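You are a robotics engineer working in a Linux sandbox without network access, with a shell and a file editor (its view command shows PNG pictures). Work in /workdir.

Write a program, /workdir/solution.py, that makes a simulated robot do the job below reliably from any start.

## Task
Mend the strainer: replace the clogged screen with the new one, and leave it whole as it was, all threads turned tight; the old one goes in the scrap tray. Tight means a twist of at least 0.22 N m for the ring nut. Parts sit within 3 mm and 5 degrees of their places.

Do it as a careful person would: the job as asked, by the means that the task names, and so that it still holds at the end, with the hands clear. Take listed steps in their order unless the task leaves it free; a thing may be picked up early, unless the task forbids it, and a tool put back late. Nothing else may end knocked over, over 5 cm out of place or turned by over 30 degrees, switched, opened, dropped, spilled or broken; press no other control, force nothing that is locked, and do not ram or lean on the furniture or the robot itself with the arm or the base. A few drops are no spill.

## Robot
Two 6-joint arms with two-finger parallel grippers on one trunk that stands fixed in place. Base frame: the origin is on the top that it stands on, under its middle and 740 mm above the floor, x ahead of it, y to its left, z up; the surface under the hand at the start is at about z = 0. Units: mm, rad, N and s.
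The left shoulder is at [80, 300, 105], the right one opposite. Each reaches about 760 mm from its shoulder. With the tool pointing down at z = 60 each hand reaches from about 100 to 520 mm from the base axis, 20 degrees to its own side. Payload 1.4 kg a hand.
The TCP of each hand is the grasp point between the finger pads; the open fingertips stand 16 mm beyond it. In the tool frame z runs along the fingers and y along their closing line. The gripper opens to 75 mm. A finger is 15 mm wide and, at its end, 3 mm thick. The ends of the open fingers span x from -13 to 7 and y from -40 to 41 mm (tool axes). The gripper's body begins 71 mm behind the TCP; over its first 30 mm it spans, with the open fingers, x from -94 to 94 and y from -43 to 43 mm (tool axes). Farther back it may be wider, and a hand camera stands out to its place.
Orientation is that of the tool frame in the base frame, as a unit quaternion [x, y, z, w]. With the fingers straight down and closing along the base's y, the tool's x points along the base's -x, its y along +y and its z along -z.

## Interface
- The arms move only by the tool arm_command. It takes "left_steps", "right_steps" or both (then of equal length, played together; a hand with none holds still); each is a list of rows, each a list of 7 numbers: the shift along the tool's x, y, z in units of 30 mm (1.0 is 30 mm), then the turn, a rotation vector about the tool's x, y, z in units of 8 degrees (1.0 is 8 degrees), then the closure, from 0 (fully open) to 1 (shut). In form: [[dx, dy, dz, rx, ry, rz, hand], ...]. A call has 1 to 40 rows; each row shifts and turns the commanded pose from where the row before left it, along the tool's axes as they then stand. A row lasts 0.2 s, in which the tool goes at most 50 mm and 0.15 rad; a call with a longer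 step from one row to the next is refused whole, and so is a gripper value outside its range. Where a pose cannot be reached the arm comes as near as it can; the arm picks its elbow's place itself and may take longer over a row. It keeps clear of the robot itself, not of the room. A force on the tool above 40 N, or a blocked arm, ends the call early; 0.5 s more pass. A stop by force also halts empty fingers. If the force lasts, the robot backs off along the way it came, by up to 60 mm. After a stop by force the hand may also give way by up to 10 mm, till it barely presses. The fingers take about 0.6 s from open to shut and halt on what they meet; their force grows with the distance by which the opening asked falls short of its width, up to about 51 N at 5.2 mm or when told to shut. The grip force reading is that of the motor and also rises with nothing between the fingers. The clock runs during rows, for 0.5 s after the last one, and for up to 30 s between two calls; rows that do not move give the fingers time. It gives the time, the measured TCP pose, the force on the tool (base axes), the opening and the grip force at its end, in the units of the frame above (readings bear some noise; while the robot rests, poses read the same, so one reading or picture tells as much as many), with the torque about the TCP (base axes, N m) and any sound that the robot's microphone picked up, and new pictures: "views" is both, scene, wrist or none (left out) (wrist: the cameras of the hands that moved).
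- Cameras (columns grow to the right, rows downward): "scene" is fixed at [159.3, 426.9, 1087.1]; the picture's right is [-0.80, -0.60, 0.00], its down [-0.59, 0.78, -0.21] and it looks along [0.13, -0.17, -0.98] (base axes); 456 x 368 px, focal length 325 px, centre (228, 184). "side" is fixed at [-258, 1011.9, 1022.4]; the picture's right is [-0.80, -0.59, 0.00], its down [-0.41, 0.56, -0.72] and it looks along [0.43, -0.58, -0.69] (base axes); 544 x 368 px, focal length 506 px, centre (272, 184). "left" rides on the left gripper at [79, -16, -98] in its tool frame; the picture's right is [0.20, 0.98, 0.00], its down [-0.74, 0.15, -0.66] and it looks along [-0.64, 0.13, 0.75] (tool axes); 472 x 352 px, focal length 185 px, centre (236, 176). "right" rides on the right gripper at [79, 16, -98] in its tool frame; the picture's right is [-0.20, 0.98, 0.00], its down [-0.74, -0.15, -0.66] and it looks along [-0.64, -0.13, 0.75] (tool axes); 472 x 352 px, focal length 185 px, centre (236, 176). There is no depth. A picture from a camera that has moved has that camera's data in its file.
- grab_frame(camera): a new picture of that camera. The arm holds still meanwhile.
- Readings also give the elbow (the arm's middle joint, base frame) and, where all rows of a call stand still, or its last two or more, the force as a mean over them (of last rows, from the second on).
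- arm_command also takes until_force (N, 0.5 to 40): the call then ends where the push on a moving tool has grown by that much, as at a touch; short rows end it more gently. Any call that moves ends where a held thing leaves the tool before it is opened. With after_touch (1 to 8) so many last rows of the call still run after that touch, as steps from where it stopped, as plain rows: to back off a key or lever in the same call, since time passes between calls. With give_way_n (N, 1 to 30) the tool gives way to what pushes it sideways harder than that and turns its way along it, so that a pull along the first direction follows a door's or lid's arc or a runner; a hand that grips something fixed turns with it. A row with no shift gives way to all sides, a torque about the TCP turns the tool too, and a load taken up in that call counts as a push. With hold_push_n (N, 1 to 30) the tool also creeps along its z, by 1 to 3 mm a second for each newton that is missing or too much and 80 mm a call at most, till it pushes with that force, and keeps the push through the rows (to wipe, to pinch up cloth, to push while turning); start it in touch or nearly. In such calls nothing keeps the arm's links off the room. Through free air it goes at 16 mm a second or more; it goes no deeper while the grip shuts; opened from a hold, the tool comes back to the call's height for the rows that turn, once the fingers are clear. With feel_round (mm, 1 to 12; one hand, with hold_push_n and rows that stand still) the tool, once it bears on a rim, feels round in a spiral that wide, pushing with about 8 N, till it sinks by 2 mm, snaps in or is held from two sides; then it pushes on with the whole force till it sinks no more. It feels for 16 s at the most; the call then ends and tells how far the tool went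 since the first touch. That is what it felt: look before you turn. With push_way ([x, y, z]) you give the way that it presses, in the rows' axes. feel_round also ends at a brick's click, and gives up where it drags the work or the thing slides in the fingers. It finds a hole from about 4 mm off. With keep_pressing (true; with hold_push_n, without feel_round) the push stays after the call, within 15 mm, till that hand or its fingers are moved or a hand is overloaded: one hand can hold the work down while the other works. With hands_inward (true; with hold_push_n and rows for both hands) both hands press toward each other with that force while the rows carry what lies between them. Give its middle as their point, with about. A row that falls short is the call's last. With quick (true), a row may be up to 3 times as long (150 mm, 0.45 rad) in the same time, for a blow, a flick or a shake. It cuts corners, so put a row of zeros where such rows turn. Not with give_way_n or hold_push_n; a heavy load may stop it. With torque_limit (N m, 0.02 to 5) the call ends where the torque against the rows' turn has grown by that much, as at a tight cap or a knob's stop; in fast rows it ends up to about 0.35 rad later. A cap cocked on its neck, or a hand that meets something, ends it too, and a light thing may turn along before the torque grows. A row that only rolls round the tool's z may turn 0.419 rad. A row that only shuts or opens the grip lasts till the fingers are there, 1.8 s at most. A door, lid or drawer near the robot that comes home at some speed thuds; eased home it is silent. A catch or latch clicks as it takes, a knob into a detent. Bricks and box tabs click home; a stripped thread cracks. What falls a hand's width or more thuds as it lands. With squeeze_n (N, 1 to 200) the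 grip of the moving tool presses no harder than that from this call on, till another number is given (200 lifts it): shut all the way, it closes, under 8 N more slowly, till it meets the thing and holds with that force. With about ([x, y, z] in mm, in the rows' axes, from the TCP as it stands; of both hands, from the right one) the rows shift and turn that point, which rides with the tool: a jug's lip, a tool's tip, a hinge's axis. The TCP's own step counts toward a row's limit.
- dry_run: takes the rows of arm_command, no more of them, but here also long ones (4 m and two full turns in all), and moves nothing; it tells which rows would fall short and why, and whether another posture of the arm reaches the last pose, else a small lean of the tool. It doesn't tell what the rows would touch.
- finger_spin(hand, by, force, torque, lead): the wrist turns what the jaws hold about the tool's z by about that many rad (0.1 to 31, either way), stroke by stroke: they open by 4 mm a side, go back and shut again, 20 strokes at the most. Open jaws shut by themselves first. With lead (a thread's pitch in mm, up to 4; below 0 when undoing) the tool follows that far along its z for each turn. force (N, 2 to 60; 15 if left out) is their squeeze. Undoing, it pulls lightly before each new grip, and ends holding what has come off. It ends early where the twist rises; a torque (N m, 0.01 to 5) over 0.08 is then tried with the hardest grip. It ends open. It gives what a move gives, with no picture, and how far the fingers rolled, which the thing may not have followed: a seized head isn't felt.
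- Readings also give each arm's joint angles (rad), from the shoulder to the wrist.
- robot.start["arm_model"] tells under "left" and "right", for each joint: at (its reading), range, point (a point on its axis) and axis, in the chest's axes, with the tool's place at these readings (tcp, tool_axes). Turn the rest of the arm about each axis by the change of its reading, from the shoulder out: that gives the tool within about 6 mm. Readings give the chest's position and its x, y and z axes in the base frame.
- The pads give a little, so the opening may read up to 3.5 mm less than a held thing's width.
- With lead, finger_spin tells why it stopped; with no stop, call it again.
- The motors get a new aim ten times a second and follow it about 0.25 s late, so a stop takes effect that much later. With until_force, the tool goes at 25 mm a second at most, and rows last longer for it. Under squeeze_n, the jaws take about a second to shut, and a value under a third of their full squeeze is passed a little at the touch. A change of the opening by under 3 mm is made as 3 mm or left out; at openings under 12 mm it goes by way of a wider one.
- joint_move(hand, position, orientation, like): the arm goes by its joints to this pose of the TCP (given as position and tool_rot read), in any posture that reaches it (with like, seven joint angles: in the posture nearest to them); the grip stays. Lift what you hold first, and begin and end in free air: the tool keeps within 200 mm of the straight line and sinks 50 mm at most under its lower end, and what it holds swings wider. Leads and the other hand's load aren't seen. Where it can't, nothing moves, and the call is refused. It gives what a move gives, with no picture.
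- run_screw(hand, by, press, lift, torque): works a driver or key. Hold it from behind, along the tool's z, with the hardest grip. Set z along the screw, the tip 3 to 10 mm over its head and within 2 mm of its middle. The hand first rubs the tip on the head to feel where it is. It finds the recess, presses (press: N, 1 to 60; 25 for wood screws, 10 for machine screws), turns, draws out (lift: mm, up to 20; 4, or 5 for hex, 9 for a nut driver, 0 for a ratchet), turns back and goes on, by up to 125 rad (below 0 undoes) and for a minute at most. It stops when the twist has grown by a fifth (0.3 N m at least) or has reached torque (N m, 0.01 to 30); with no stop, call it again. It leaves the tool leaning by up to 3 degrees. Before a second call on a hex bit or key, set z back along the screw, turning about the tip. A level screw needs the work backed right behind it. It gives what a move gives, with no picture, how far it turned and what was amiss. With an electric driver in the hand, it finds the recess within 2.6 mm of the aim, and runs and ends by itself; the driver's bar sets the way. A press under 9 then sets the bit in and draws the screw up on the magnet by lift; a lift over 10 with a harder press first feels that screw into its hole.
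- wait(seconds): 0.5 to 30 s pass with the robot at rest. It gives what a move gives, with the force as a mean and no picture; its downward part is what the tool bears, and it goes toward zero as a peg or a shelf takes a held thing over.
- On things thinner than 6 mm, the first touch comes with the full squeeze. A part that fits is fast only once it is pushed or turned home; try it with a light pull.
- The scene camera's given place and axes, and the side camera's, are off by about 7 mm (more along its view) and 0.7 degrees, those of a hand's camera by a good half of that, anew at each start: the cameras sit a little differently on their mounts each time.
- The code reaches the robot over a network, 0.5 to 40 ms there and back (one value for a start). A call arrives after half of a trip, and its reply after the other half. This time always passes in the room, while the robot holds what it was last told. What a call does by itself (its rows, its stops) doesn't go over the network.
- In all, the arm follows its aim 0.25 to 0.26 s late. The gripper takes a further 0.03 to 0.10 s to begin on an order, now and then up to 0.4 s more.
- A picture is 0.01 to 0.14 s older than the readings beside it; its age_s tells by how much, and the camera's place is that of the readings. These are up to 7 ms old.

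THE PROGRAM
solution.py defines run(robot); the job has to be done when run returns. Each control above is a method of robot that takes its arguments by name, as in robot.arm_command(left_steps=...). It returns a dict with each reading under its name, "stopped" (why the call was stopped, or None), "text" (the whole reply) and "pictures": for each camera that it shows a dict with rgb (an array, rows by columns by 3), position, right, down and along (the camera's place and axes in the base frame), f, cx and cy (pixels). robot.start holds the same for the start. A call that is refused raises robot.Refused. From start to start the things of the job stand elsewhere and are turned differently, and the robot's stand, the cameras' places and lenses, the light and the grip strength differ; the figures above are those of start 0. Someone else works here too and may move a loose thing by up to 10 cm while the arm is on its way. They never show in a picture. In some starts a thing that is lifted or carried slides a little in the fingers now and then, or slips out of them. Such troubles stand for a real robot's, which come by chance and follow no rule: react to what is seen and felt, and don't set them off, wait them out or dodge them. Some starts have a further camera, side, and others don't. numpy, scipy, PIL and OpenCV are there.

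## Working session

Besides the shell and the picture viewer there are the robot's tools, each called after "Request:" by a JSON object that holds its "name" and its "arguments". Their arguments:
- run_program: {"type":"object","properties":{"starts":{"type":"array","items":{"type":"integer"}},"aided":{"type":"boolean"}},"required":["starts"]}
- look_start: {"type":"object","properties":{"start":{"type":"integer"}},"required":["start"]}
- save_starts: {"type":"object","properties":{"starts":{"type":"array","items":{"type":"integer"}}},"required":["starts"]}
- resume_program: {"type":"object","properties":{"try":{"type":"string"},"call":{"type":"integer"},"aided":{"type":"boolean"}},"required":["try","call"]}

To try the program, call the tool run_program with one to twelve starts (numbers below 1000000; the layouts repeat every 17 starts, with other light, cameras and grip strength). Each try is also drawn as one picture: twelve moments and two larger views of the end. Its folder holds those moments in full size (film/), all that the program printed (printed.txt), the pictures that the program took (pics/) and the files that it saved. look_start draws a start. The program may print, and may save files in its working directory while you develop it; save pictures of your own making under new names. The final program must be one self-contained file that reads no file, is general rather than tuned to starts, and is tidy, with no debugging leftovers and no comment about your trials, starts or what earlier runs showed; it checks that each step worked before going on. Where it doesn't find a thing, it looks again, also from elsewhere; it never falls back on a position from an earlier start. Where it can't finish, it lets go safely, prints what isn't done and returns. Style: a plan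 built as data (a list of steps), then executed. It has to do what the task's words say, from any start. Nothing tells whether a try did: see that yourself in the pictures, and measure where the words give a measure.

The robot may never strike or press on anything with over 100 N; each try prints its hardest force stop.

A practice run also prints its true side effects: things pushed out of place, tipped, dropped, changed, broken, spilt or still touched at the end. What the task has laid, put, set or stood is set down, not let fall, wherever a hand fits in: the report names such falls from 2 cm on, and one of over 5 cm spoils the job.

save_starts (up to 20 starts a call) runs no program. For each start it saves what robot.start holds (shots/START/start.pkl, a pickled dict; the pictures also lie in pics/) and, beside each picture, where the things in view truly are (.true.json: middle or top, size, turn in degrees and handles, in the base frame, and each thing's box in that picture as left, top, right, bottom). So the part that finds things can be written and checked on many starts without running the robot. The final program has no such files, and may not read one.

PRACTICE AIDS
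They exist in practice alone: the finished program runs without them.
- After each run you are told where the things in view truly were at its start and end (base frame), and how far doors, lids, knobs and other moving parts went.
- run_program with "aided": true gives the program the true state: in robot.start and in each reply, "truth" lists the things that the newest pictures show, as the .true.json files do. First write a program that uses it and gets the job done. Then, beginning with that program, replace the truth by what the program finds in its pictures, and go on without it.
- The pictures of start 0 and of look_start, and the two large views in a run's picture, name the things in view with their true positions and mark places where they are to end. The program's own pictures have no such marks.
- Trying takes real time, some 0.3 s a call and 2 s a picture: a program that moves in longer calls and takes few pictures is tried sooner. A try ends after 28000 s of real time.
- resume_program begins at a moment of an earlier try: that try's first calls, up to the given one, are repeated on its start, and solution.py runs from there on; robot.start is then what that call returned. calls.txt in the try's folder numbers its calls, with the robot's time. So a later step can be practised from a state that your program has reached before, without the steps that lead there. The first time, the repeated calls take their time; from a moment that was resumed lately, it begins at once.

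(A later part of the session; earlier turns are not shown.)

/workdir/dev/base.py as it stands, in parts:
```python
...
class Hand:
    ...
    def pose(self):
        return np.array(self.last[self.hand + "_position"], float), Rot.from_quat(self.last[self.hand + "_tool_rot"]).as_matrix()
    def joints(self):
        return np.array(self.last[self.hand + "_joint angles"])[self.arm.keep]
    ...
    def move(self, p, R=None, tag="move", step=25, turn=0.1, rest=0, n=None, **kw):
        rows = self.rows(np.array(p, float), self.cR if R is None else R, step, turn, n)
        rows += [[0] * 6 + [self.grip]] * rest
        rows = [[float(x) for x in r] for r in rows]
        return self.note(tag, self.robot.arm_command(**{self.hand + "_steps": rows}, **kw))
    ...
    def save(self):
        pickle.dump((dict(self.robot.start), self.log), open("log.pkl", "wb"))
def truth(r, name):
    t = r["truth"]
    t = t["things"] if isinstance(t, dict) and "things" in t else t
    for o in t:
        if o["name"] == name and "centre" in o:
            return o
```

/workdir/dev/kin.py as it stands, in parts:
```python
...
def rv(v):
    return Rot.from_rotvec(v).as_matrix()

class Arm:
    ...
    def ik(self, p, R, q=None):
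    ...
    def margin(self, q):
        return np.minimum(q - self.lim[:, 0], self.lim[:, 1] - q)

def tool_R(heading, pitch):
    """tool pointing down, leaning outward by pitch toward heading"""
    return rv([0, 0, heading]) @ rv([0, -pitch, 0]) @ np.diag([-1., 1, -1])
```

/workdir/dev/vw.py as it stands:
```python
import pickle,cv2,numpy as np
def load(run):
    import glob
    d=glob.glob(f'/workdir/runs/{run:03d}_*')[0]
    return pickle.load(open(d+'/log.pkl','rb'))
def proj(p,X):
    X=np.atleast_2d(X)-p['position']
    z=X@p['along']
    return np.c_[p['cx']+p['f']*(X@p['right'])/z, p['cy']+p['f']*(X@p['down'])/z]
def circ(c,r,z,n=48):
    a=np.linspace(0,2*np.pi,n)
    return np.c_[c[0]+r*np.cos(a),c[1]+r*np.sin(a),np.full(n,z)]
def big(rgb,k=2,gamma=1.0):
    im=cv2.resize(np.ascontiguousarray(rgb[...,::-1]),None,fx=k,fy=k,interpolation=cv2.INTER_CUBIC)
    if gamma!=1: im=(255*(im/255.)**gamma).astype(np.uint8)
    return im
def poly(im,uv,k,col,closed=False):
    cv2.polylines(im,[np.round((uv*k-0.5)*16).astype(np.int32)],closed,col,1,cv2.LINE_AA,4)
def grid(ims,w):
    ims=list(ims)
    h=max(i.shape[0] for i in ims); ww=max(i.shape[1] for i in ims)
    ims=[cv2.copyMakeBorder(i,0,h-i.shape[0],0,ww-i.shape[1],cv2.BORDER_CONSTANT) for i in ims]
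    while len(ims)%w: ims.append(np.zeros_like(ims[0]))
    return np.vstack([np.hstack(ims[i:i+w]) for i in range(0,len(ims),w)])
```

View /workdir/view/a.png

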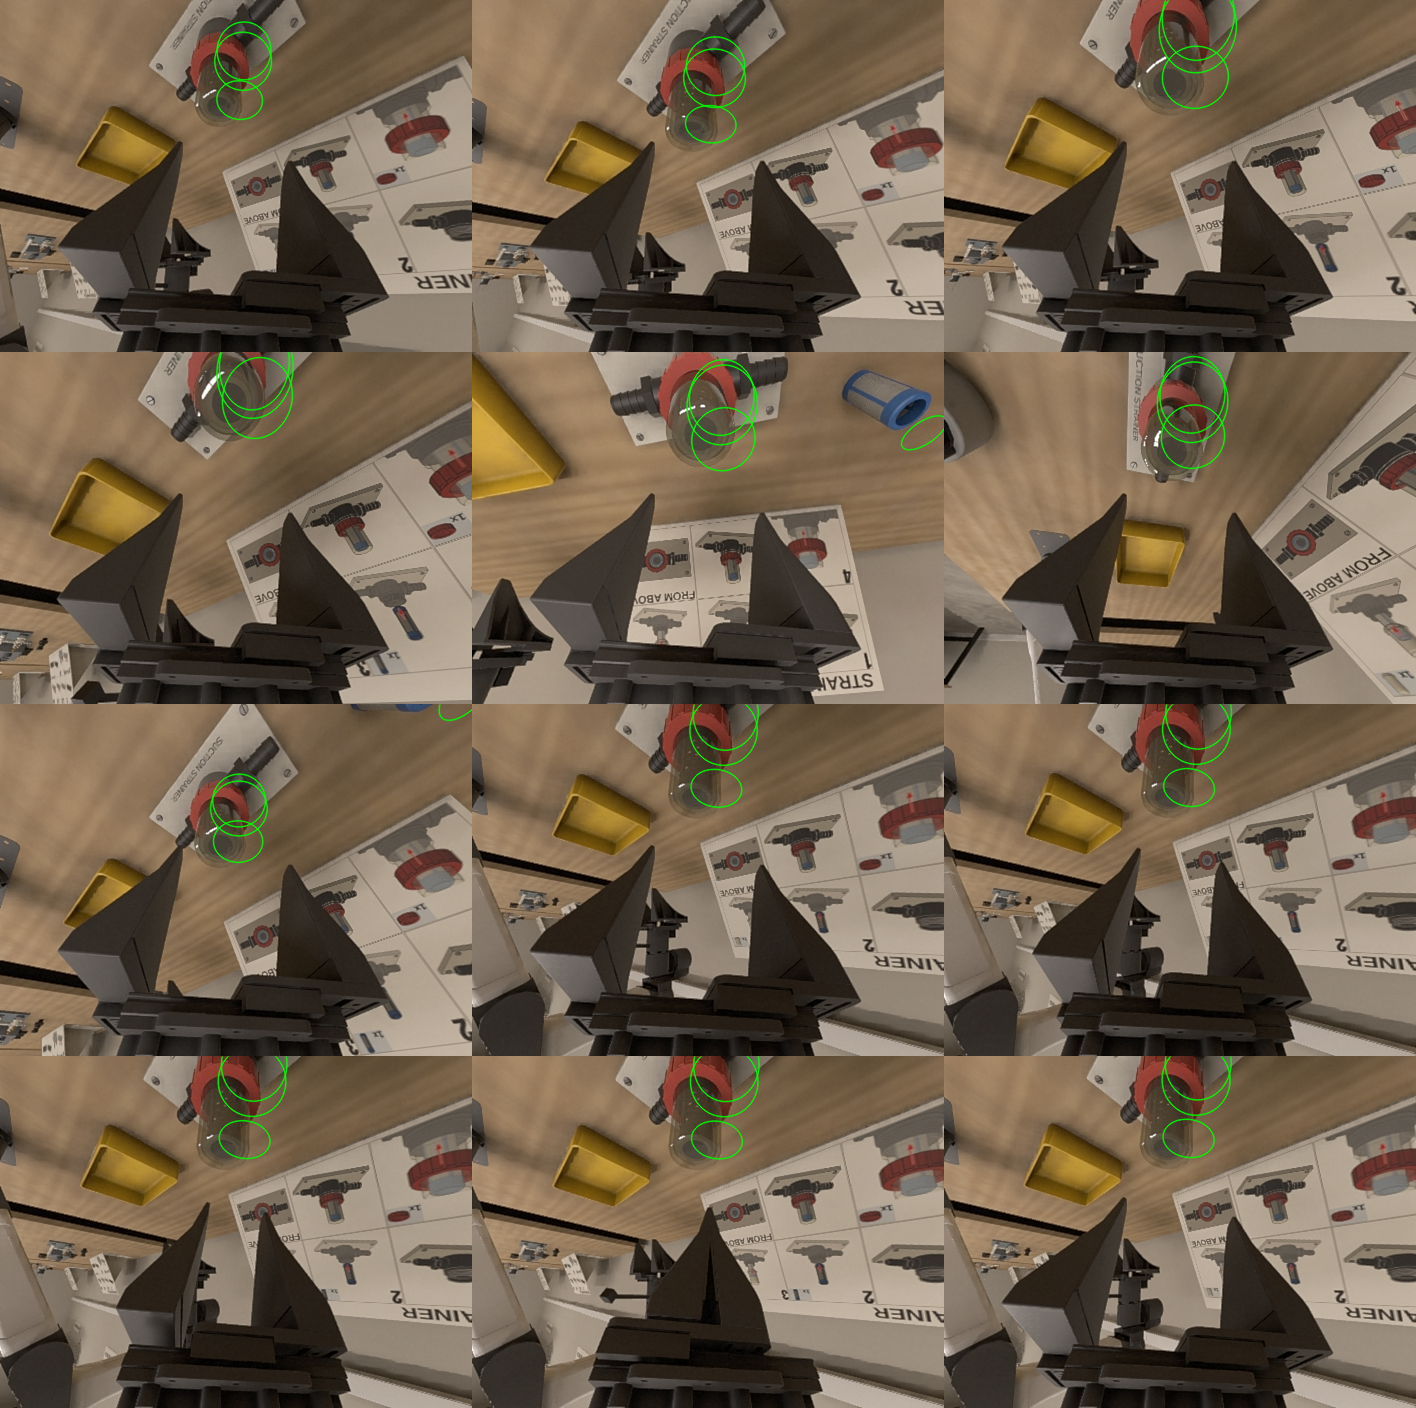

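```bash
cd /workdir/dev; python3 - <<'EOF'
import sys; sys.path.insert(0,'/workdir/dev')
from vw import *
st,log=load(2)
P=[r['pictures']['left'] for tag,cp,cR,r in log if 'left' in r.get('pictures',{}) and tag in('view','over','grip')]
a=big(P[6]['rgb'][0:180,130:320],4,0.7)
b=big(P[4]['rgb'][0:130,110:472],4,0.7)
c=big(P[5]['rgb'][0:180,150:320],4,0.7)
cv2.imwrite('/workdir/view/a.png',np.vstack([cv2.copyMakeBorder(np.hstack([a,c]),0,0,0,8,0),b]))
EOF
```

```text
(no output)
```

View /workdir/view/a.png

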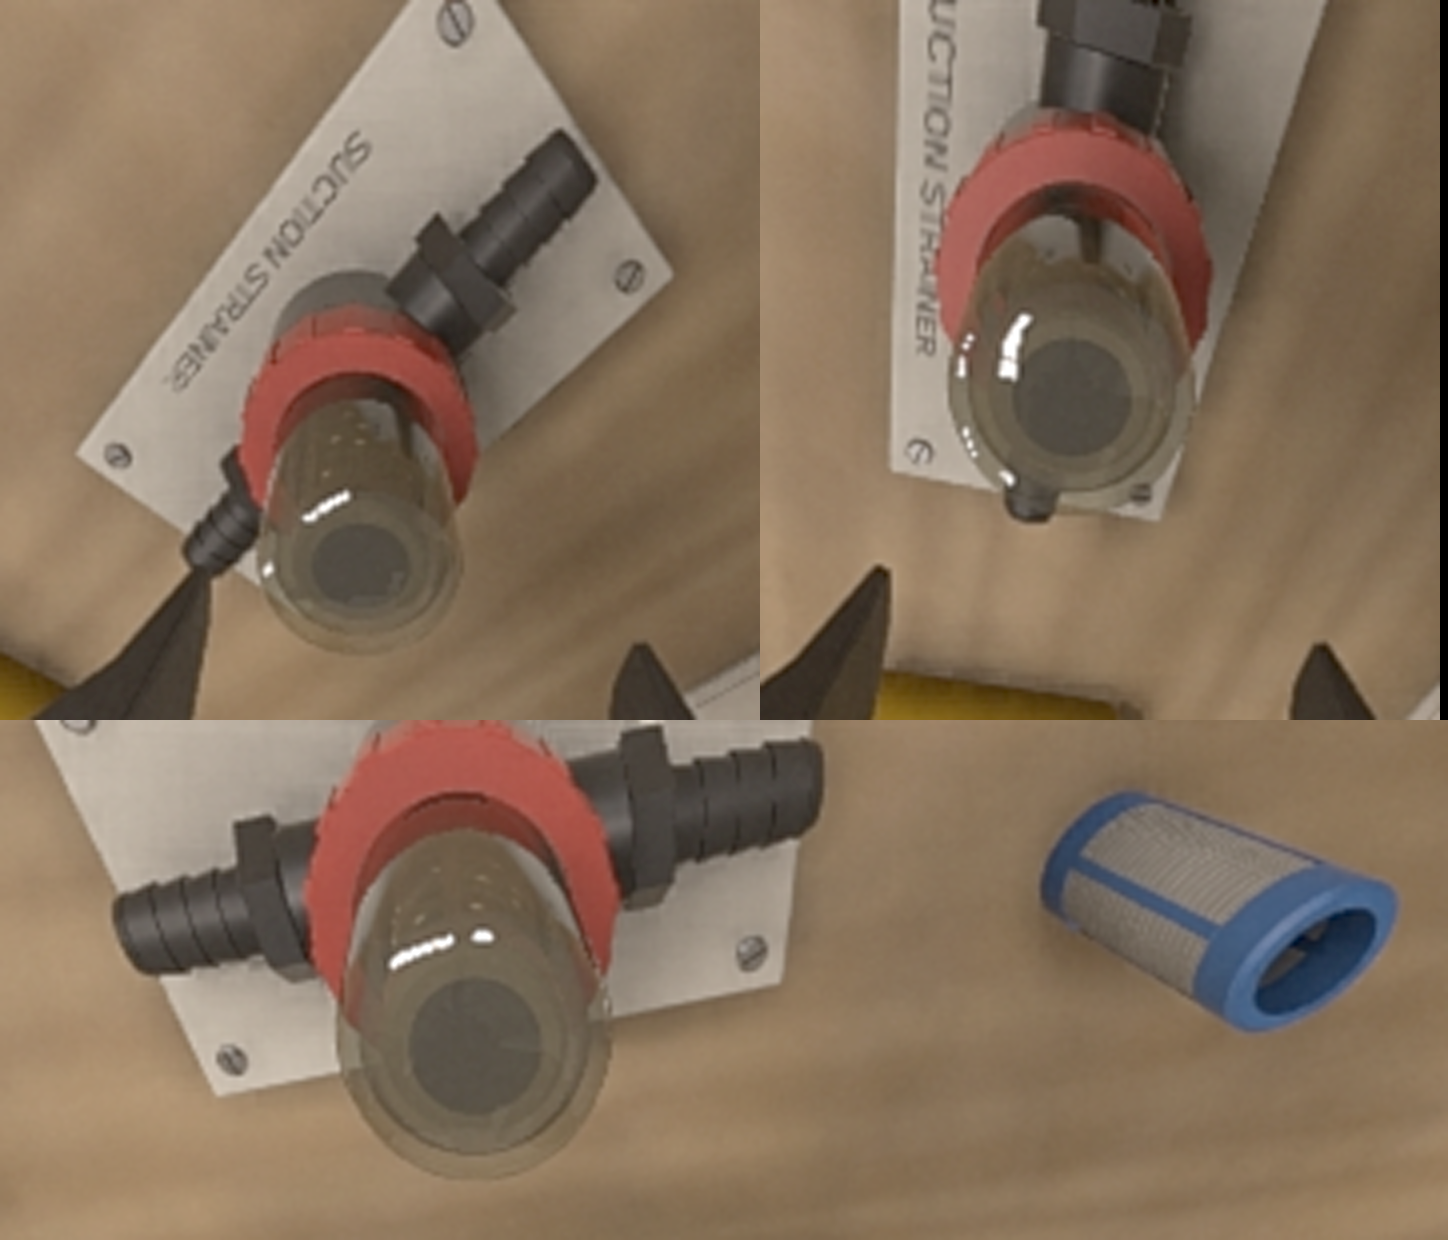

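```bash
cd /workdir/dev; cat >> vw.py <<'EOF'
def back(p,uv,z):
    uv=np.atleast_2d(uv).astype(float)
    d=p['along']+np.outer((uv[:,0]-p['cx'])/p['f'],p['right'])+np.outer((uv[:,1]-p['cy'])/p['f'],p['down'])
    t=(z-p['position'][2])/d[:,2]
    return p['position']+d*t[:,None]
def shot(s):
    import json
    return pickle.load(open(f'/workdir/shots/{s}/start.pkl','rb'))
def true(s):
    import json
    return {o['name']:o for o in json.load(open(f'/workdir/shots/{s}/pics/000_scene.true.json'))['things'] if 'centre' in o}
def ortho(p,c,z,half=120,res=0.5,yaw=0):
    g=np.arange(-half,half,res)+res/2
    U,V=np.meshgrid(g,g)
    ca,sa=np.cos(yaw),np.sin(yaw)
    X=np.c_[(c[0]+ca*U+sa*V).ravel(),(c[1]+sa*U-ca*V).ravel(),np.full(U.size,z)]
    uv=proj(p,X).astype(np.float32)-0.5
    return cv2.remap(np.ascontiguousarray(p['rgb'][...,::-1]),uv[:,0].reshape(U.shape),uv[:,1].reshape(U.shape),cv2.INTER_CUBIC)
EOF
python3 - <<'EOF'
import sys; sys.path.insert(0,'/workdir/dev')
from vw import *
ims=[]
for s in [4,10,12,15,13,8]:
    d=shot(s); t=true(s)['ring nut']
    im=ortho(d['pictures']['scene'],t['centre'],6,110,0.5,np.radians(t['yaw']))
    for x in range(-100,101,10):
        cv2.line(im,(int(220+2*x),0),(int(220+2*x),10 if x%50 else 20),(0,0,255))
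        cv2.line(im,(0,int(220+2*x)),(10 if x%50 else 20,int(220+2*x)),(0,0,255))
    cv2.rectangle(im,(220-170,220-95),(220+170,220+95),(0,255,0))
    ims.append(im)
cv2.imwrite('/workdir/view/a.png',grid(ims,3))
EOF
```

```text
(no output)
```

View /workdir/view/a.png

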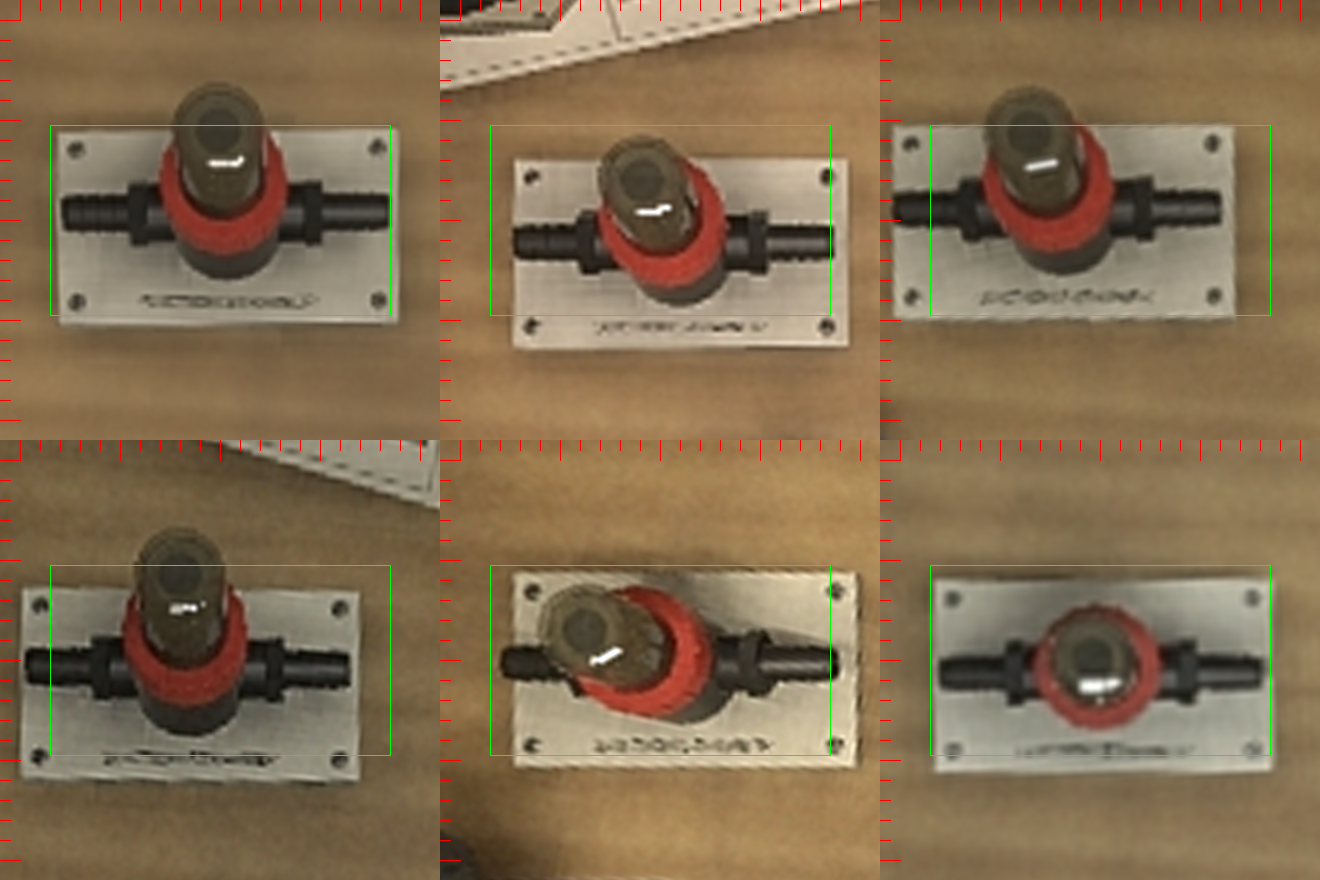

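```bash
cd /workdir/dev; cat > e2.py <<'EOF'
def run(robot):
    H = Hand(robot, "left")
    try:
        c = np.array(truth(robot.start, "ring nut")["centre"])
        b = np.array([60, 300.])
        hd = np.arctan2(c[1] - b[1], c[0] - b[0])
        pic = robot.start["pictures"]["left"]
        p0, R0 = H.pose()
        cam_p = R0.T @ (pic["position"] - p0)
        cam_R = R0.T @ np.c_[pic["right"], pic["down"], pic["along"]]
        H.move([300, 300, 190], tool_R(0, np.radians(15)), "up")
        for (z, pit, dh, row, col) in [(230, 20, 0, 80, 236), (190, 20, 0, 75, 236), (165, 20, 0, 75, 236), (165, 10, 0, 80, 236), (165, 5, 0, 85, 236), (165, 10, 0.5, 80, 236), (165, 8, 1.0, 80, 236), (165, 8, 1.5, 80, 236), (165, 10, 0, 80, 236), (165, 10, -0.5, 80, 236), (165, 8, -1.0, 80, 236), (165, 8, -1.5, 80, 236), (165, 10, 0, 80, 130), (165, 10, 0, 80, 340), (230, 30, 0, 80, 236),(190, 20, 0, 75, 236)]:
            R = rv([0, 0, hd]) @ rv([0, -np.radians(pit), 0]) @ rv([0, 0, dh]) @ tool_R(0, 0)
            d = R @ cam_R @ np.array([(col - 236) / 185, (row - 176) / 185, 1])
            off = R @ cam_p
            t = (20 - (z + off[2])) / d[2]
            p = np.array([c[0], c[1], 20]) - t * d - off
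            q, ok = H.arm.ik(p, R, H.joints())
            if not ok or H.arm.margin(q).min() < 0 or np.linalg.norm(p[:2] - b) < 150:
                print("skip", z, pit, dh, p); continue
            H.move(p, R, "view", rest=2, views="wrist")
    finally:
        H.save()
EOF
cat kin.py base.py e2.py > ../solution.py
```

```text
(no output)
```

Request:
{"name": "run_program", "arguments": {"starts": [2,4,5,9,7,8], "aided": true}}

```text
start 2: the program ran to its end; ended at 38 s after 17 calls; force stops 0; side effects: none; picture: runs/003_start2/film.png
truly, at the start (base frame, mm): screen middle [285.0, 219.0, 39.0], turned -17.0 degrees; strainer bowl middle [250.0, 50.0, 93.0], turned -90.0 degrees; ring nut middle [250.0, 50.0, 62.0], turned -90.0 degrees; clogged screen middle [250.0, 50.0, 83.0], turned -90.0 degrees; scrap tray top [250.0, -220.0, 4.0], turned -90.0 degrees; scrap tray middle [250.0, -220.0, 20.0], turned -90.0 degrees; leaflet middle [554.0, 55.0, 133.0], turned -94.0 degrees
truly, at the end (base frame, mm): screen middle [285.0, 219.0, 39.0], turned -17.0 degrees; strainer bowl middle [250.0, 50.0, 93.0], turned -90.0 degrees; ring nut middle [250.0, 50.0, 62.0], turned -90.0 degrees; clogged screen middle [250.0, 50.0, 83.0], turned -90.0 degrees; scrap tray top [250.0, -220.0, 4.0], turned -90.0 degrees; scrap tray middle [250.0, -220.0, 20.0], turned -90.0 degrees; leaflet middle [554.0, 55.0, 133.0], turned -94.0 degrees
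up t 1.8 cmd [300. 300. 190.] err [ 0.2 -0.3  0.2] [-0.1  0.1 -0.1] F [3.1, -0.5, 3.0] T [0.03, 0.06, -0.02] gap 75.1 0.2 None
view t 4.7 cmd [205.  107.7 230. ] err [-0.2  2.   0.9] [-0.1  0.3  0.3] F [0.3, 0.8, -1.1] T [-0.05, 0.03, 0.02] gap 75.1 0.1 None
view t 6.2 cmd [227.9  83.7 190. ] err [-0.1  0.5  3.4] [-0.1 -0.   0. ] F [-0.1, -0.9, 0.1] T [0.01, 0.06, 0.0] gap 75.1 0.1 None
view t 7.6 cmd [238.4  72.1 165. ] err [-0.5 -0.8  2.7] [-0.  -0.1  0.1] F [0.3, 0.4, 0.4] T [0.01, 0.05, -0.02] gap 75.1 0.0 None
view t 8.9 cmd [250.2  54.8 165. ] err [-0.9  1.5  0.2] [-0.2 -0.   0.1] F [-0.7, 2.3, -0.8] T [-0.03, 0.03, 0.0] gap 75.1 0.0 None
view t 10.0 cmd [253.5  48.5 165. ] err [0.2 1.1 0. ] [-0.1  0.2 -0.3] F [-0.8, 2.1, -1.6] T [-0.02, 0.0, -0.03] gap 75.1 0.0 None
view t 12.2 cmd [255.4  64.2 165. ] err [-0.5 -0.5 -1. ] [ 0.3  0.  -0.5] F [-1.4, 0.3, -1.4] T [0.0, 0.01, -0.04] gap 75.1 0.0 None
view t 14.3 cmd [258.5  70.8 165. ] err [-0.1 -1.7 -0.2] [ 0.2 -0.  -0.5] F [1.5, -1.2, -0.3] T [0.03, -0.03, 0.0] gap 75.1 0.1 None
view t 16.3 cmd [253.4  80.  165. ] err [ 0.3 -0.2 -0.9] [ 0.4  0.1 -0.4] F [0.2, 0.3, -0.5] T [-0.04, 0.03, 0.01] gap 75.1 0.0 None
view t 20.4 cmd [250.2  54.8 165. ] err [-0.6  2.1  0.1] [0.1 0.2 0.6] F [-0.6, 0.1, -0.9] T [0.03, -0.01, 0.04] gap 75.1 0.0 None
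view t 22.4 cmd [240.9  49.3 165. ] err [ 0.4 -0.6 -2.3] [0.2 0.5 0.6] F [1.0, -1.3, 0.9] T [0.0, 0.01, 0.06] gap 75.1 0.0 None
view t 24.5 cmd [233.3  45.1 165. ] err [ 0.7 -0.5 -1.2] [0.  0.3 0.7] F [0.7, -1.1, 0.3] T [-0.01, 0.01, 0.0] gap 75.1 0.1 None
view t 26.4 cmd [223.9  50.1 165. ] err [ 0.2 -0.6 -1. ] [0.3 0.4 0.6] F [0.3, -0.5, 0.4] T [0.03, 0.02, 0.02] gap 75.1 0.0 None
view t 30.6 cmd [333.6 152.7 165. ] err [-0.  1.  0.] [ 0.3 -0.  -0.4] F [-2.1, 1.3, -0.9] T [-0.02, -0.03, -0.06] gap 75.1 0.0 None
view t 33.7 cmd [171.3 -37.8 165. ] err [1.7 2.8 0. ] [-0.1  0.4 -0.2] F [-1.4, 4.6, -1.7] T [-0.04, -0.03, -0.01] gap 75.1 0.0 None
view t 36.2 cmd [173.7 147.1 230. ] err [ 1.8 -1.5  0.1] [ 0.1 -0.   0.1] F [-0.3, -2.1, 1.0] T [0.0, -0.02, 0.04] gap 75.1 0.0 None
view t 38.0 cmd [227.9  83.7 190. ] err [-1.4  2.4 -1.8] [0.2 0.2 0.1] F [-1.6, 0.9, -1.5] T [-0.04, -0.02, 0.03] gap 75.1 0.1 None

start 4: the program ran to its end; ended at 38 s after 17 calls; force stops 0; side effects: none; picture: runs/003_start4/film.png
truly, at the start (base frame, mm): screen middle [246.0, 191.0, 39.0], turned -163.0 degrees; strainer bowl middle [250.0, 50.0, 93.0], turned -90.0 degrees; ring nut middle [250.0, 50.0, 62.0], turned -90.0 degrees; clogged screen middle [250.0, 50.0, 83.0], turned -90.0 degrees; scrap tray top [250.0, -220.0, 4.0], turned -90.0 degrees; scrap tray middle [250.0, -220.0, 20.0], turned -90.0 degrees; leaflet middle [479.0, -21.0, 133.0], turned -99.0 degrees
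truly, at the end (base frame, mm): screen middle [246.0, 191.0, 39.0], turned -163.0 degrees; strainer bowl middle [250.0, 50.0, 93.0], turned -90.0 degrees; ring nut middle [250.0, 50.0, 62.0], turned -90.0 degrees; clogged screen middle [250.0, 50.0, 83.0], turned -90.0 degrees; scrap tray top [250.0, -220.0, 4.0], turned -90.0 degrees; scrap tray middle [250.0, -220.0, 20.0], turned -90.0 degrees; leaflet middle [479.0, -21.0, 133.0], turned -99.0 degrees
up t 1.6 cmd [300. 300. 190.] err [ 3.7 -0.3  1.6] [-0.1 -0.1 -0. ] F [2.3, -1.0, 2.1] T [0.01, -0.02, 0.04] gap 75.0 0.0 None
view t 4.5 cmd [205.3 109.2 230. ] err [-0.3  0.1  0.4] [-0.1  0.3  0.3] F [1.2, 1.8, -1.8] T [-0.01, 0.01, 0.04] gap 75.0 0.2 None
view t 6.0 cmd [228.2  85.  190. ] err [-0.4 -0.7  3.4] [-0.   0.1  0.5] F [0.3, -0.5, 1.5] T [0.01, 0.03, 0.03] gap 75.0 0.0 None
view t 7.4 cmd [238.7  73.3 165. ] err [-0.4 -0.1  3.8] [-0.   0.   0.4] F [-0.6, -0.9, 0.5] T [0.04, 0.01, 0.05] gap 75.0 0.1 None
view t 8.7 cmd [250.6  56.1 165. ] err [-1.2  0.6  0.2] [-0.3 -0.3 -0. ] F [-1.5, 1.8, -0.9] T [-0.03, -0.05, 0.0] gap 75.0 0.0 None
view t 9.9 cmd [253.9  49.8 165. ] err [-0.4  1.  -0.7] [ 0.3 -0.   0.1] F [-2.0, 2.0, -1.4] T [0.03, 0.0, -0.01] gap 75.0 0.1 None
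view t 12.0 cmd [255.1  65.5 165. ] err [-0.5  0.1 -0.8] [ 0.5  0.2 -0.3] F [0.5, -1.0, 0.7] T [0.0, -0.01, -0.01] gap 75.0 0.0 None
view t 14.2 cmd [257.7  71.8 165. ] err [ 0.4 -0.9 -0.6] [ 0.3  0.1 -0.5] F [0.9, -1.7, 0.0] T [-0.03, 0.0, -0.04] gap 75.0 0.1 None
view t 16.1 cmd [252.2  80.5 165. ] err [ 0.1  0.1 -0.4] [ 0.2  0.1 -0.4] F [0.9, -1.4, 1.6] T [0.0, 0.0, -0.05] gap 75.0 0.0 None
view t 20.3 cmd [250.6  56.1 165. ] err [-0.9  1.2 -0.6] [0.1 0.2 0.6] F [-0.8, 0.9, -1.7] T [0.01, 0.01, 0.03] gap 75.0 0.1 None
view t 22.4 cmd [241.9  50.2 165. ] err [-0.6  0.5 -2.3] [0.2 0.4 0.4] F [1.7, -2.0, 1.4] T [0.02, 0.06, 0.02] gap 75.0 0.0 None
view t 24.6 cmd [234.5  45.4 165. ] err [ 0.4 -0.1 -0.5] [0.  0.3 0.4] F [0.8, -1.5, -0.1] T [-0.01, 0.0, -0.01] gap 75.0 0.1 None
view t 26.5 cmd [225.1  49.8 165. ] err [ 0.7 -0.6 -0.4] [0.1 0.3 0.6] F [1.1, -0.3, 0.7] T [0.0, 0.01, 0.06] gap 75.0 0.0 None
view t 30.6 cmd [334.4 154.3 165. ] err [-1.7  0.6  0.4] [ 0.4 -0.2 -0.4] F [-2.3, 0.1, -1.2] T [-0.02, -0.02, 0.0] gap 75.0 0.1 None
view t 33.8 cmd [171.4 -36.7 165. ] err [-1.2  1.5  0.5] [-0.1  0.3 -0.1] F [-0.8, 2.2, -1.1] T [-0.01, -0.01, -0.01] gap 75.0 0.0 None
view t 36.3 cmd [174.  148.8 230. ] err [ 1.3 -2.5  1.3] [-0.2 -0.1 -0.2] F [-0.4, -1.0, 0.5] T [-0.04, 0.0, 0.05] gap 75.0 0.0 None
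view t 38.1 cmd [228.2  85.  190. ] err [-1.4 -1.4 -0.9] [0.2 0.1 0.6] F [-0.7, 0.6, -1.6] T [-0.01, -0.04, 0.06] gap 75.0 0.1 None

start 5: the program ran to its end; ended at 33 s after 15 calls; force stops 0; side effects: none; picture: runs/003_start5/film.png
truly, at the start (base frame, mm): screen middle [228.0, 156.0, 39.0], turned 127.0 degrees; strainer bowl middle [350.0, 50.0, 93.0], turned -90.0 degrees; ring nut middle [350.0, 50.0, 62.0], turned -90.0 degrees; clogged screen middle [350.0, 50.0, 83.0], turned -90.0 degrees; scrap tray top [350.0, -220.0, 4.0], turned -90.0 degrees; scrap tray middle [350.0, -220.0, 20.0], turned -90.0 degrees; leaflet middle [578.0, 77.0, 133.0], turned -82.0 degrees
truly, at the end (base frame, mm): screen middle [228.0, 156.0, 39.0], turned 127.0 degrees; strainer bowl middle [350.0, 50.0, 93.0], turned -90.0 degrees; ring nut middle [350.0, 50.0, 62.0], turned -90.0 degrees; clogged screen middle [350.0, 50.0, 83.0], turned -90.0 degrees; scrap tray top [350.0, -220.0, 4.0], turned -90.0 degrees; scrap tray middle [350.0, -220.0, 20.0], turned -90.0 degrees; leaflet middle [578.0, 77.0, 133.0], turned -82.0 degrees
up t 1.6 cmd [300. 300. 190.] err [ 1.9 -0.5 -0.2] [-0.   0.2  0.1] F [3.1, -1.1, 3.0] T [-0.06, 0.01, -0.02] gap 75.0 0.0 None
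view t 4.3 cmd [295.2  98.8 230. ] err [-0.1  0.8  0.5] [-0.  -0.4  0.3] F [-0.4, 0.3, -2.0] T [-0.02, -0.03, 0.02] gap 75.0 0.2 None
view t 5.9 cmd [322.7  79.9 190. ] err [-1.4  0.8  3.3] [ 0.1 -0.4  0.1] F [-0.5, -0.1, 1.0] T [0.02, 0.02, 0.04] gap 75.0 0.1 None
view t 7.2 cmd [335.5  70.7 165. ] err [0.  0.5 3. ] [ 0.1 -0.5  0.1] F [0.4, -0.4, 1.5] T [0.09, 0.0, 0.01] gap 75.0 0.0 None
view t 8.6 cmd [350.6  56.3 165. ] err [-0.7  1.1  0.4] [ 0.1 -0.3 -0.1] F [-5.1, 4.3, -3.1] T [-0.01, 0.01, 0.0] gap 75.0 0.1 None
skip 165 5 0 [355.13800777  50.86936423 165.        ]
view t 10.7 cmd [352.8  67.1 165. ] err [-0.5 -0.1 -2.1] [ 0.6  0.3 -0.5] F [2.4, -2.1, 1.1] T [0.03, 0.03, -0.02] gap 75.0 0.1 None
view t 12.9 cmd [353.4  74.1 165. ] err [ 1.1 -0.2 -1.9] [ 0.3  0.2 -0.3] F [0.4, -1.3, 0.3] T [0.0, -0.02, 0.0] gap 75.0 0.1 None
view t 14.8 cmd [345.6  81.5 165. ] err [-0.7 -0.3 -0.7] [ 0.3  0.3 -0.4] F [1.8, -1.1, 1.6] T [0.03, 0.03, 0.03] gap 75.0 0.0 None
view t 19.0 cmd [350.6  56.3 165. ] err [-0.2  0.3  0.9] [ 0.  -0.   0.4] F [-1.2, 1.3, -1.1] T [-0.01, 0.01, 0.0] gap 75.0 0.0 None
view t 20.9 cmd [343.3  48.1 165. ] err [-0.7 -0.5 -1.7] [0.3 0.5 0.5] F [1.8, -1.2, 0.5] T [0.0, -0.01, 0.03] gap 75.0 0.1 None
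view t 23.1 cmd [336.8  41.3 165. ] err [ 0.4  0.7 -2.5] [0.1 0.3 0.4] F [1.0, -1.0, 0.5] T [0.03, 0.03, 0.0] gap 75.0 0.1 None
view t 25.0 cmd [326.1  43.4 165. ] err [ 1.2  1.2 -1.6] [0.4 0.6 0.5] F [1.6, -3.0, 2.2] T [0.03, 0.0, 0.04] gap 75.0 0.0 None
view t 29.2 cmd [412.  169.5 165. ] err [-0.6  0.3  1.2] [ 0.3 -0.1 -0.3] F [-2.6, 0.3, -0.7] T [0.05, 0.01, 0.0] gap 75.0 0.1 None
skip 165 10 0 [292.50779497 -50.75968027 165.        ]
view t 31.5 cmd [256.4 130.8 230. ] err [ 0.6 -0.4  1.3] [-0.   0.5 -0.1] F [2.1, -0.4, 1.3] T [0.01, 0.03, -0.04] gap 75.0 0.1 None
view t 33.3 cmd [322.7  79.9 190. ] err [-1.8  0.1 -0.7] [-0.3  0.  -0.2] F [-2.4, 1.7, -1.8] T [-0.04, 0.04, 0.04] gap 75.0 0.1 None

start 9: the program ran to its end; ended at 37 s after 17 calls; force stops 0; side effects: none; picture: runs/003_start9/film.png
truly, at the start (base frame, mm): screen middle [101.0, 146.0, 39.0], turned -59.0 degrees; strainer bowl middle [300.0, 100.0, 93.0], turned -90.0 degrees; ring nut middle [300.0, 100.0, 62.0], turned -90.0 degrees; clogged screen middle [300.0, 100.0, 83.0], turned -90.0 degrees; scrap tray top [300.0, -170.0, 4.0], turned -90.0 degrees; scrap tray middle [300.0, -170.0, 20.0], turned -90.0 degrees; leaflet middle [526.0, 62.0, 133.0], turned -91.0 degrees
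truly, at the end (base frame, mm): screen middle [101.0, 146.0, 39.0], turned -59.0 degrees; strainer bowl middle [300.0, 100.0, 93.0], turned -90.0 degrees; ring nut middle [300.0, 100.0, 62.0], turned -90.0 degrees; clogged screen middle [300.0, 100.0, 83.0], turned -90.0 degrees; scrap tray top [300.0, -170.0, 4.0], turned -90.0 degrees; scrap tray middle [300.0, -170.0, 20.0], turned -90.0 degrees; leaflet middle [526.0, 62.0, 133.0], turned -91.0 degrees
up t 1.5 cmd [300. 300. 190.] err [ 1.6 -0.1 -0.6] [ 0.  -0.2 -0.1] F [4.0, 0.5, 2.7] T [-0.05, 0.09, -0.05] gap 75.0 0.1 None
view t 3.9 cmd [243.  147.3 230. ] err [-1.   1.7 -2. ] [-0.1  0.1 -0.1] F [-0.8, 0.9, -0.9] T [0.01, -0.03, -0.02] gap 75.0 0.1 None
view t 5.4 cmd [271.  128.8 190. ] err [-0.3  0.2  1.5] [-0.1 -0.2  0.3] F [0.4, -0.3, 0.4] T [0.05, 0.02, 0.0] gap 75.0 0.0 None
view t 6.8 cmd [284.  119.6 165. ] err [0.3 0.2 2.9] [-0.  -0.3  0.3] F [-0.2, -0.3, 0.0] T [0.0, 0.01, 0.02] gap 75.0 0.1 None
view t 8.1 cmd [299.4 105.5 165. ] err [ 0.   1.  -0.8] [ 0.2 -0.3  0.2] F [-2.0, 1.5, -1.7] T [0.02, -0.03, -0.03] gap 75.0 0.0 None
view t 9.3 cmd [304.  100.1 165. ] err [ 0.3  1.  -0.5] [ 0.4 -0.3 -0.1] F [-2.7, 0.0, -1.8] T [0.0, -0.05, 0.0] gap 75.0 0.1 None
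view t 11.4 cmd [301.9 115.8 165. ] err [ 0.3 -1.  -1. ] [ 0.4  0.1 -0.5] F [0.0, -1.0, 0.4] T [-0.01, 0.02, 0.01] gap 75.0 0.1 None
view t 13.5 cmd [303.1 122.8 165. ] err [ 0.7 -1.2 -1.1] [ 0.1 -0.2 -0.4] F [1.6, -1.1, 0.6] T [0.0, -0.02, -0.02] gap 75.0 0.1 None
view t 15.5 cmd [295.9 130.3 165. ] err [ 1.6 -1.  -0.9] [ 0.3  0.1 -0.5] F [1.2, -0.9, 1.4] T [0.03, -0.02, 0.0] gap 75.0 0.1 None
view t 19.6 cmd [299.4 105.5 165. ] err [-0.5  1.2 -1.1] [0.  0.2 0.5] F [-0.8, 1.6, -0.6] T [-0.02, 0.05, 0.02] gap 75.0 0.0 None
view t 21.6 cmd [291.9  97.8 165. ] err [ 1.3  0.2 -0.9] [-0.1  0.3  0.6] F [1.6, -0.5, 1.7] T [-0.04, 0.04, 0.02] gap 75.0 0.1 None
view t 23.7 cmd [285.6  91.6 165. ] err [ 1.4 -0.2 -2. ] [0.  0.2 0.7] F [0.8, 0.1, -0.5] T [-0.02, -0.03, 0.02] gap 75.0 0.1 None
view t 25.7 cmd [275.3  94.1 165. ] err [ 0.9 -0.9 -1.5] [0.2 0.2 0.5] F [0.7, -1.1, 1.5] T [0.01, 0.05, 0.01] gap 75.0 0.1 None
view t 29.8 cmd [358.8 220.  165. ] err [ 0.1  0.1 -0.2] [ 0.2 -0.3 -0.3] F [-5.0, 1.0, -3.8] T [0.0, -0.06, -0.04] gap 75.0 0.0 None
view t 32.9 cmd [243.2  -2.6 165. ] err [ 1.7 -0.1 -1.4] [-0.1  0.  -0.1] F [-1.2, 2.3, -1.3] T [-0.01, -0.04, -0.01] gap 75.0 0.0 None
view t 35.5 cmd [203.5 178.9 230. ] err [ 1.3 -1.8  1. ] [-0.  -0.1 -0. ] F [0.1, -1.9, 1.2] T [-0.02, 0.01, 0.05] gap 75.0 0.1 None
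view t 37.2 cmd [271.  128.8 190. ] err [-3.2  1.4 -0.5] [0.7 0.3 0.3] F [-2.0, 0.2, -0.8] T [0.04, 0.0, 0.04] gap 75.0 0.1 None

start 7: the program ran to its end; ended at 35 s after 16 calls; force stops 0; side effects: none; picture: runs/003_start7/film.png
truly, at the start (base frame, mm): screen middle [265.0, 469.0, 39.0], turned -157.0 degrees; strainer bowl middle [300.0, 200.0, 93.0], turned -90.0 degrees; ring nut middle [300.0, 200.0, 62.0], turned -90.0 degrees; clogged screen middle [300.0, 200.0, 83.0], turned -90.0 degrees; scrap tray top [300.0, -70.0, 4.0], turned -90.0 degrees; leaflet middle [582.0, 228.0, 133.0], turned -92.0 degrees; scrap tray middle [300.0, -70.0, 20.0], turned -90.0 degrees
truly, at the end (base frame, mm): screen middle [265.0, 469.0, 39.0], turned -157.0 degrees; strainer bowl middle [300.0, 200.0, 93.0], turned -90.0 degrees; ring nut middle [300.0, 200.0, 62.0], turned -90.0 degrees; clogged screen middle [300.0, 200.0, 83.0], turned -90.0 degrees; scrap tray top [300.0, -70.0, 4.0], turned -90.0 degrees; scrap tray middle [300.0, -70.0, 20.0], turned -90.0 degrees; leaflet middle [582.0, 228.0, 133.0], turned -92.0 degrees
up t 1.6 cmd [300. 300. 190.] err [2.3 0.3 1.4] [-0.1 -0.2  0.1] F [1.4, 0.0, 1.2] T [0.0, -0.01, 0.02] gap 75.0 0.2 None
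view t 3.5 cmd [232.3 227.8 230. ] err [ 0.5 -0.8 -1.9] [-0.3  0.2 -0. ] F [0.7, 0.8, 0.2] T [0.0, -0.02, 0.0] gap 75.0 0.0 None
view t 5.1 cmd [264.3 218.4 190. ] err [-1.5 -0.8  2.2] [-0.2 -0.3  0.2] F [0.0, -0.6, 1.0] T [-0.01, 0.02, 0.04] gap 75.0 0.1 None
view t 6.4 cmd [279.3 213.6 165. ] err [-1.2  0.7  2.1] [ 0.1 -0.2  0.2] F [-0.3, -0.2, 0.9] T [0.0, 0.02, 0.0] gap 75.0 0.1 None
view t 7.8 cmd [298.1 204.6 165. ] err [-0.7  1.2 -0.7] [-0.3 -0.4 -0.1] F [-1.1, 1.1, -2.0] T [-0.03, 0.01, 0.01] gap 75.0 0.0 None
view t 8.9 cmd [304.1 200.8 165. ] err [-0.3  1.2 -0.9] [-0.1 -0.1 -0.2] F [-1.7, 0.5, -1.0] T [0.0, 0.0, -0.02] gap 75.0 0.1 None
view t 11.1 cmd [297.7 215.4 165. ] err [ 0.4 -0.   1.5] [ 0.3  0.2 -0.6] F [1.4, -1.0, 0.7] T [0.02, 0.03, -0.02] gap 75.0 0.1 None
view t 13.2 cmd [296.8 222.7 165. ] err [ 1.1 -0.3 -0.3] [ 0.3 -0.2 -0.6] F [0.3, -0.3, 0.2] T [0.02, -0.02, -0.04] gap 75.0 0.0 None
view t 15.2 cmd [287.6 228.1 165. ] err [ 1.  -0.1  0.8] [ 0.2 -0.1 -0.4] F [0.6, -0.7, 0.5] T [-0.01, -0.05, -0.05] gap 75.0 0.0 None
view t 19.4 cmd [298.1 204.6 165. ] err [-0.8  1.  -0.7] [-0.2  0.3  0.4] F [-0.1, 0.0, -0.6] T [0.0, 0.04, 0.03] gap 75.0 0.0 None
view t 21.3 cmd [293. 195. 165.] err [-0.3 -0.8 -0.7] [-0.2  0.2  0.6] F [0.2, 0.1, 0.5] T [-0.02, 0.02, 0.07] gap 75.0 0.0 None
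view t 23.5 cmd [288.5 187.2 165. ] err [ 1.4 -0.8 -0.3] [-0.2  0.1  0.6] F [0.9, 0.4, 0.0] T [0.0, -0.01, 0.05] gap 75.0 0.0 None
view t 25.4 cmd [277.7 186.7 165. ] err [ 0.7 -1.3  0. ] [-0.3  0.2  0.4] F [1.8, -1.2, -0.2] T [0.01, 0.03, 0.03] gap 75.0 0.1 None
view t 29.6 cmd [320.7 331.6 165. ] err [-1.4 -0.6 -0.9] [ 0.5  0.3 -0.4] F [-1.1, -0.7, -0.6] T [0.03, 0.0, -0.01] gap 75.0 0.0 None
view t 32.8 cmd [276.8  84.9 165. ] err [ 1.  -0.1 -0.6] [-0.2  0.3 -0.1] F [-1.6, 1.8, -0.6] T [-0.03, 0.0, -0.01] gap 75.0 0.1 None
skip 230 30 0 [185.4523635  246.25172725 230.        ]
view t 34.9 cmd [264.3 218.4 190. ] err [ 2.3 -2.3  1. ] [0.3 0.1 0.4] F [1.2, -0.1, 1.3] T [-0.01, -0.02, 0.03] gap 75.0 0.1 None

start 8: the program ran to its end; ended at 36 s after 16 calls; force stops 0; side effects: none; picture: runs/003_start8/film.png
truly, at the start (base frame, mm): screen middle [375.0, 291.0, 39.0], turned -64.0 degrees; strainer bowl middle [354.0, 71.0, 93.0], turned -135.0 degrees; ring nut middle [354.0, 71.0, 62.0], turned -135.0 degrees; clogged screen middle [354.0, 71.0, 83.0], turned -135.0 degrees; scrap tray top [163.0, -120.0, 4.0], turned -135.0 degrees; scrap tray middle [163.0, -120.0, 20.0], turned -135.0 degrees; leaflet middle [507.0, -135.0, 133.0], turned -148.0 degrees
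truly, at the end (base frame, mm): screen middle [375.0, 291.0, 39.0], turned -64.0 degrees; strainer bowl middle [354.0, 71.0, 93.0], turned -135.0 degrees; ring nut middle [354.0, 71.0, 62.0], turned -135.0 degrees; clogged screen middle [354.0, 71.0, 83.0], turned -135.0 degrees; scrap tray top [163.0, -120.0, 4.0], turned -135.0 degrees; leaflet middle [507.0, -135.0, 133.0], turned -148.0 degrees; scrap tray middle [163.0, -120.0, 20.0], turned -135.0 degrees
up t 1.6 cmd [300. 300. 190.] err [ 1.9 -0.5 -0.7] [-0.1 -0.3 -0. ] F [1.5, -0.8, 0.2] T [0.02, -0.02, 0.05] gap 75.1 0.1 None
view t 4.1 cmd [294.6 117.1 230. ] err [ 0.   0.7 -0.9] [-0.1  0.1  0.6] F [-1.3, 0.5, -1.5] T [-0.06, -0.02, 0.04] gap 75.1 0.2 None
view t 5.7 cmd [323.1  99.5 190. ] err [-0.9  0.6  1.8] [-0.2 -0.3 -0. ] F [-0.4, -0.2, 1.3] T [0.02, 0.05, 0.02] gap 75.1 0.0 None
view t 7.0 cmd [336.3  90.8 165. ] err [ 0.  -0.2  2.9] [-0.2 -0.3 -0. ] F [-1.0, -0.2, 1.7] T [0.0, 0.01, 0.04] gap 75.1 0.1 None
view t 8.4 cmd [352.2  77.1 165. ] err [-0.8  0.8  0.8] [-0.  -0.2 -0.2] F [-2.5, 2.7, -2.3] T [0.01, 0.02, 0.0] gap 75.1 0.0 None
skip 165 5 0 [357.07201357  71.89533701 165.        ]
view t 10.5 cmd [354.3  87.  165. ] err [ 0.4 -1.2 -1.2] [ 0.4  0.  -0.5] F [-0.1, -0.8, -0.3] T [-0.01, -0.01, 0.0] gap 75.1 0.1 None
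view t 12.7 cmd [355.3  93.5 165. ] err [ 0.8 -0.1 -1.2] [ 0.1 -0.  -0.6] F [1.2, 0.4, 0.1] T [0.0, 0.01, -0.04] gap 75.1 0.0 None
view t 14.6 cmd [348.2 100.3 165. ] err [ 0.  -0.5 -0.5] [ 0.4 -0.  -0.6] F [1.7, -1.2, 0.6] T [0.0, 0.03, -0.08] gap 75.1 0.0 None
view t 18.8 cmd [352.2  77.1 165. ] err [-0.4  1.2 -0.1] [-0.  -0.1  0.4] F [-1.4, 1.1, -1.7] T [0.01, -0.01, 0.05] gap 75.1 0.0 None
view t 20.7 cmd [345.5  69.6 165. ] err [ 0.9 -0.6 -2.3] [0.1 0.5 0.5] F [1.2, -0.4, 1.0] T [0.0, 0.01, 0.02] gap 75.1 0.1 None
view t 22.9 cmd [339.9  63.3 165. ] err [ 1.5 -0.7 -2.3] [-0.   0.2  0.7] F [0.9, -0.3, 0.0] T [0.0, 0.02, 0.01] gap 75.1 0.0 None
view t 24.8 cmd [330.1  65.2 165. ] err [ 1.   0.4 -2. ] [0.3 0.4 0.3] F [1.5, -1.4, 1.2] T [-0.01, -0.02, 0.02] gap 75.1 0.0 None
view t 29.0 cmd [408.  193.7 165. ] err [-0.3 -0.1 -0.5] [ 0.4 -0.1 -0.4] F [-2.6, 0.1, -1.0] T [-0.02, -0.07, -0.04] gap 75.1 0.0 None
view t 32.1 cmd [299.6 -32.8 165. ] err [-0.9  0.5  0.5] [-0.1  0.2 -0.2] F [-2.2, 1.9, -2.0] T [-0.02, 0.03, 0.01] gap 75.1 0.0 None
view t 34.7 cmd [253.9 147.5 230. ] err [ 1.7 -1.5  0.6] [ 0.2 -0.2  0.1] F [0.1, -1.8, 1.4] T [0.03, -0.03, 0.05] gap 75.1 0.0 None
view t 36.4 cmd [323.1  99.5 190. ] err [-0.6  0.8 -1.3] [0.  0.  0.1] F [-2.0, 0.8, -1.8] T [0.01, -0.01, 0.02] gap 75.1 0.1 None
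```

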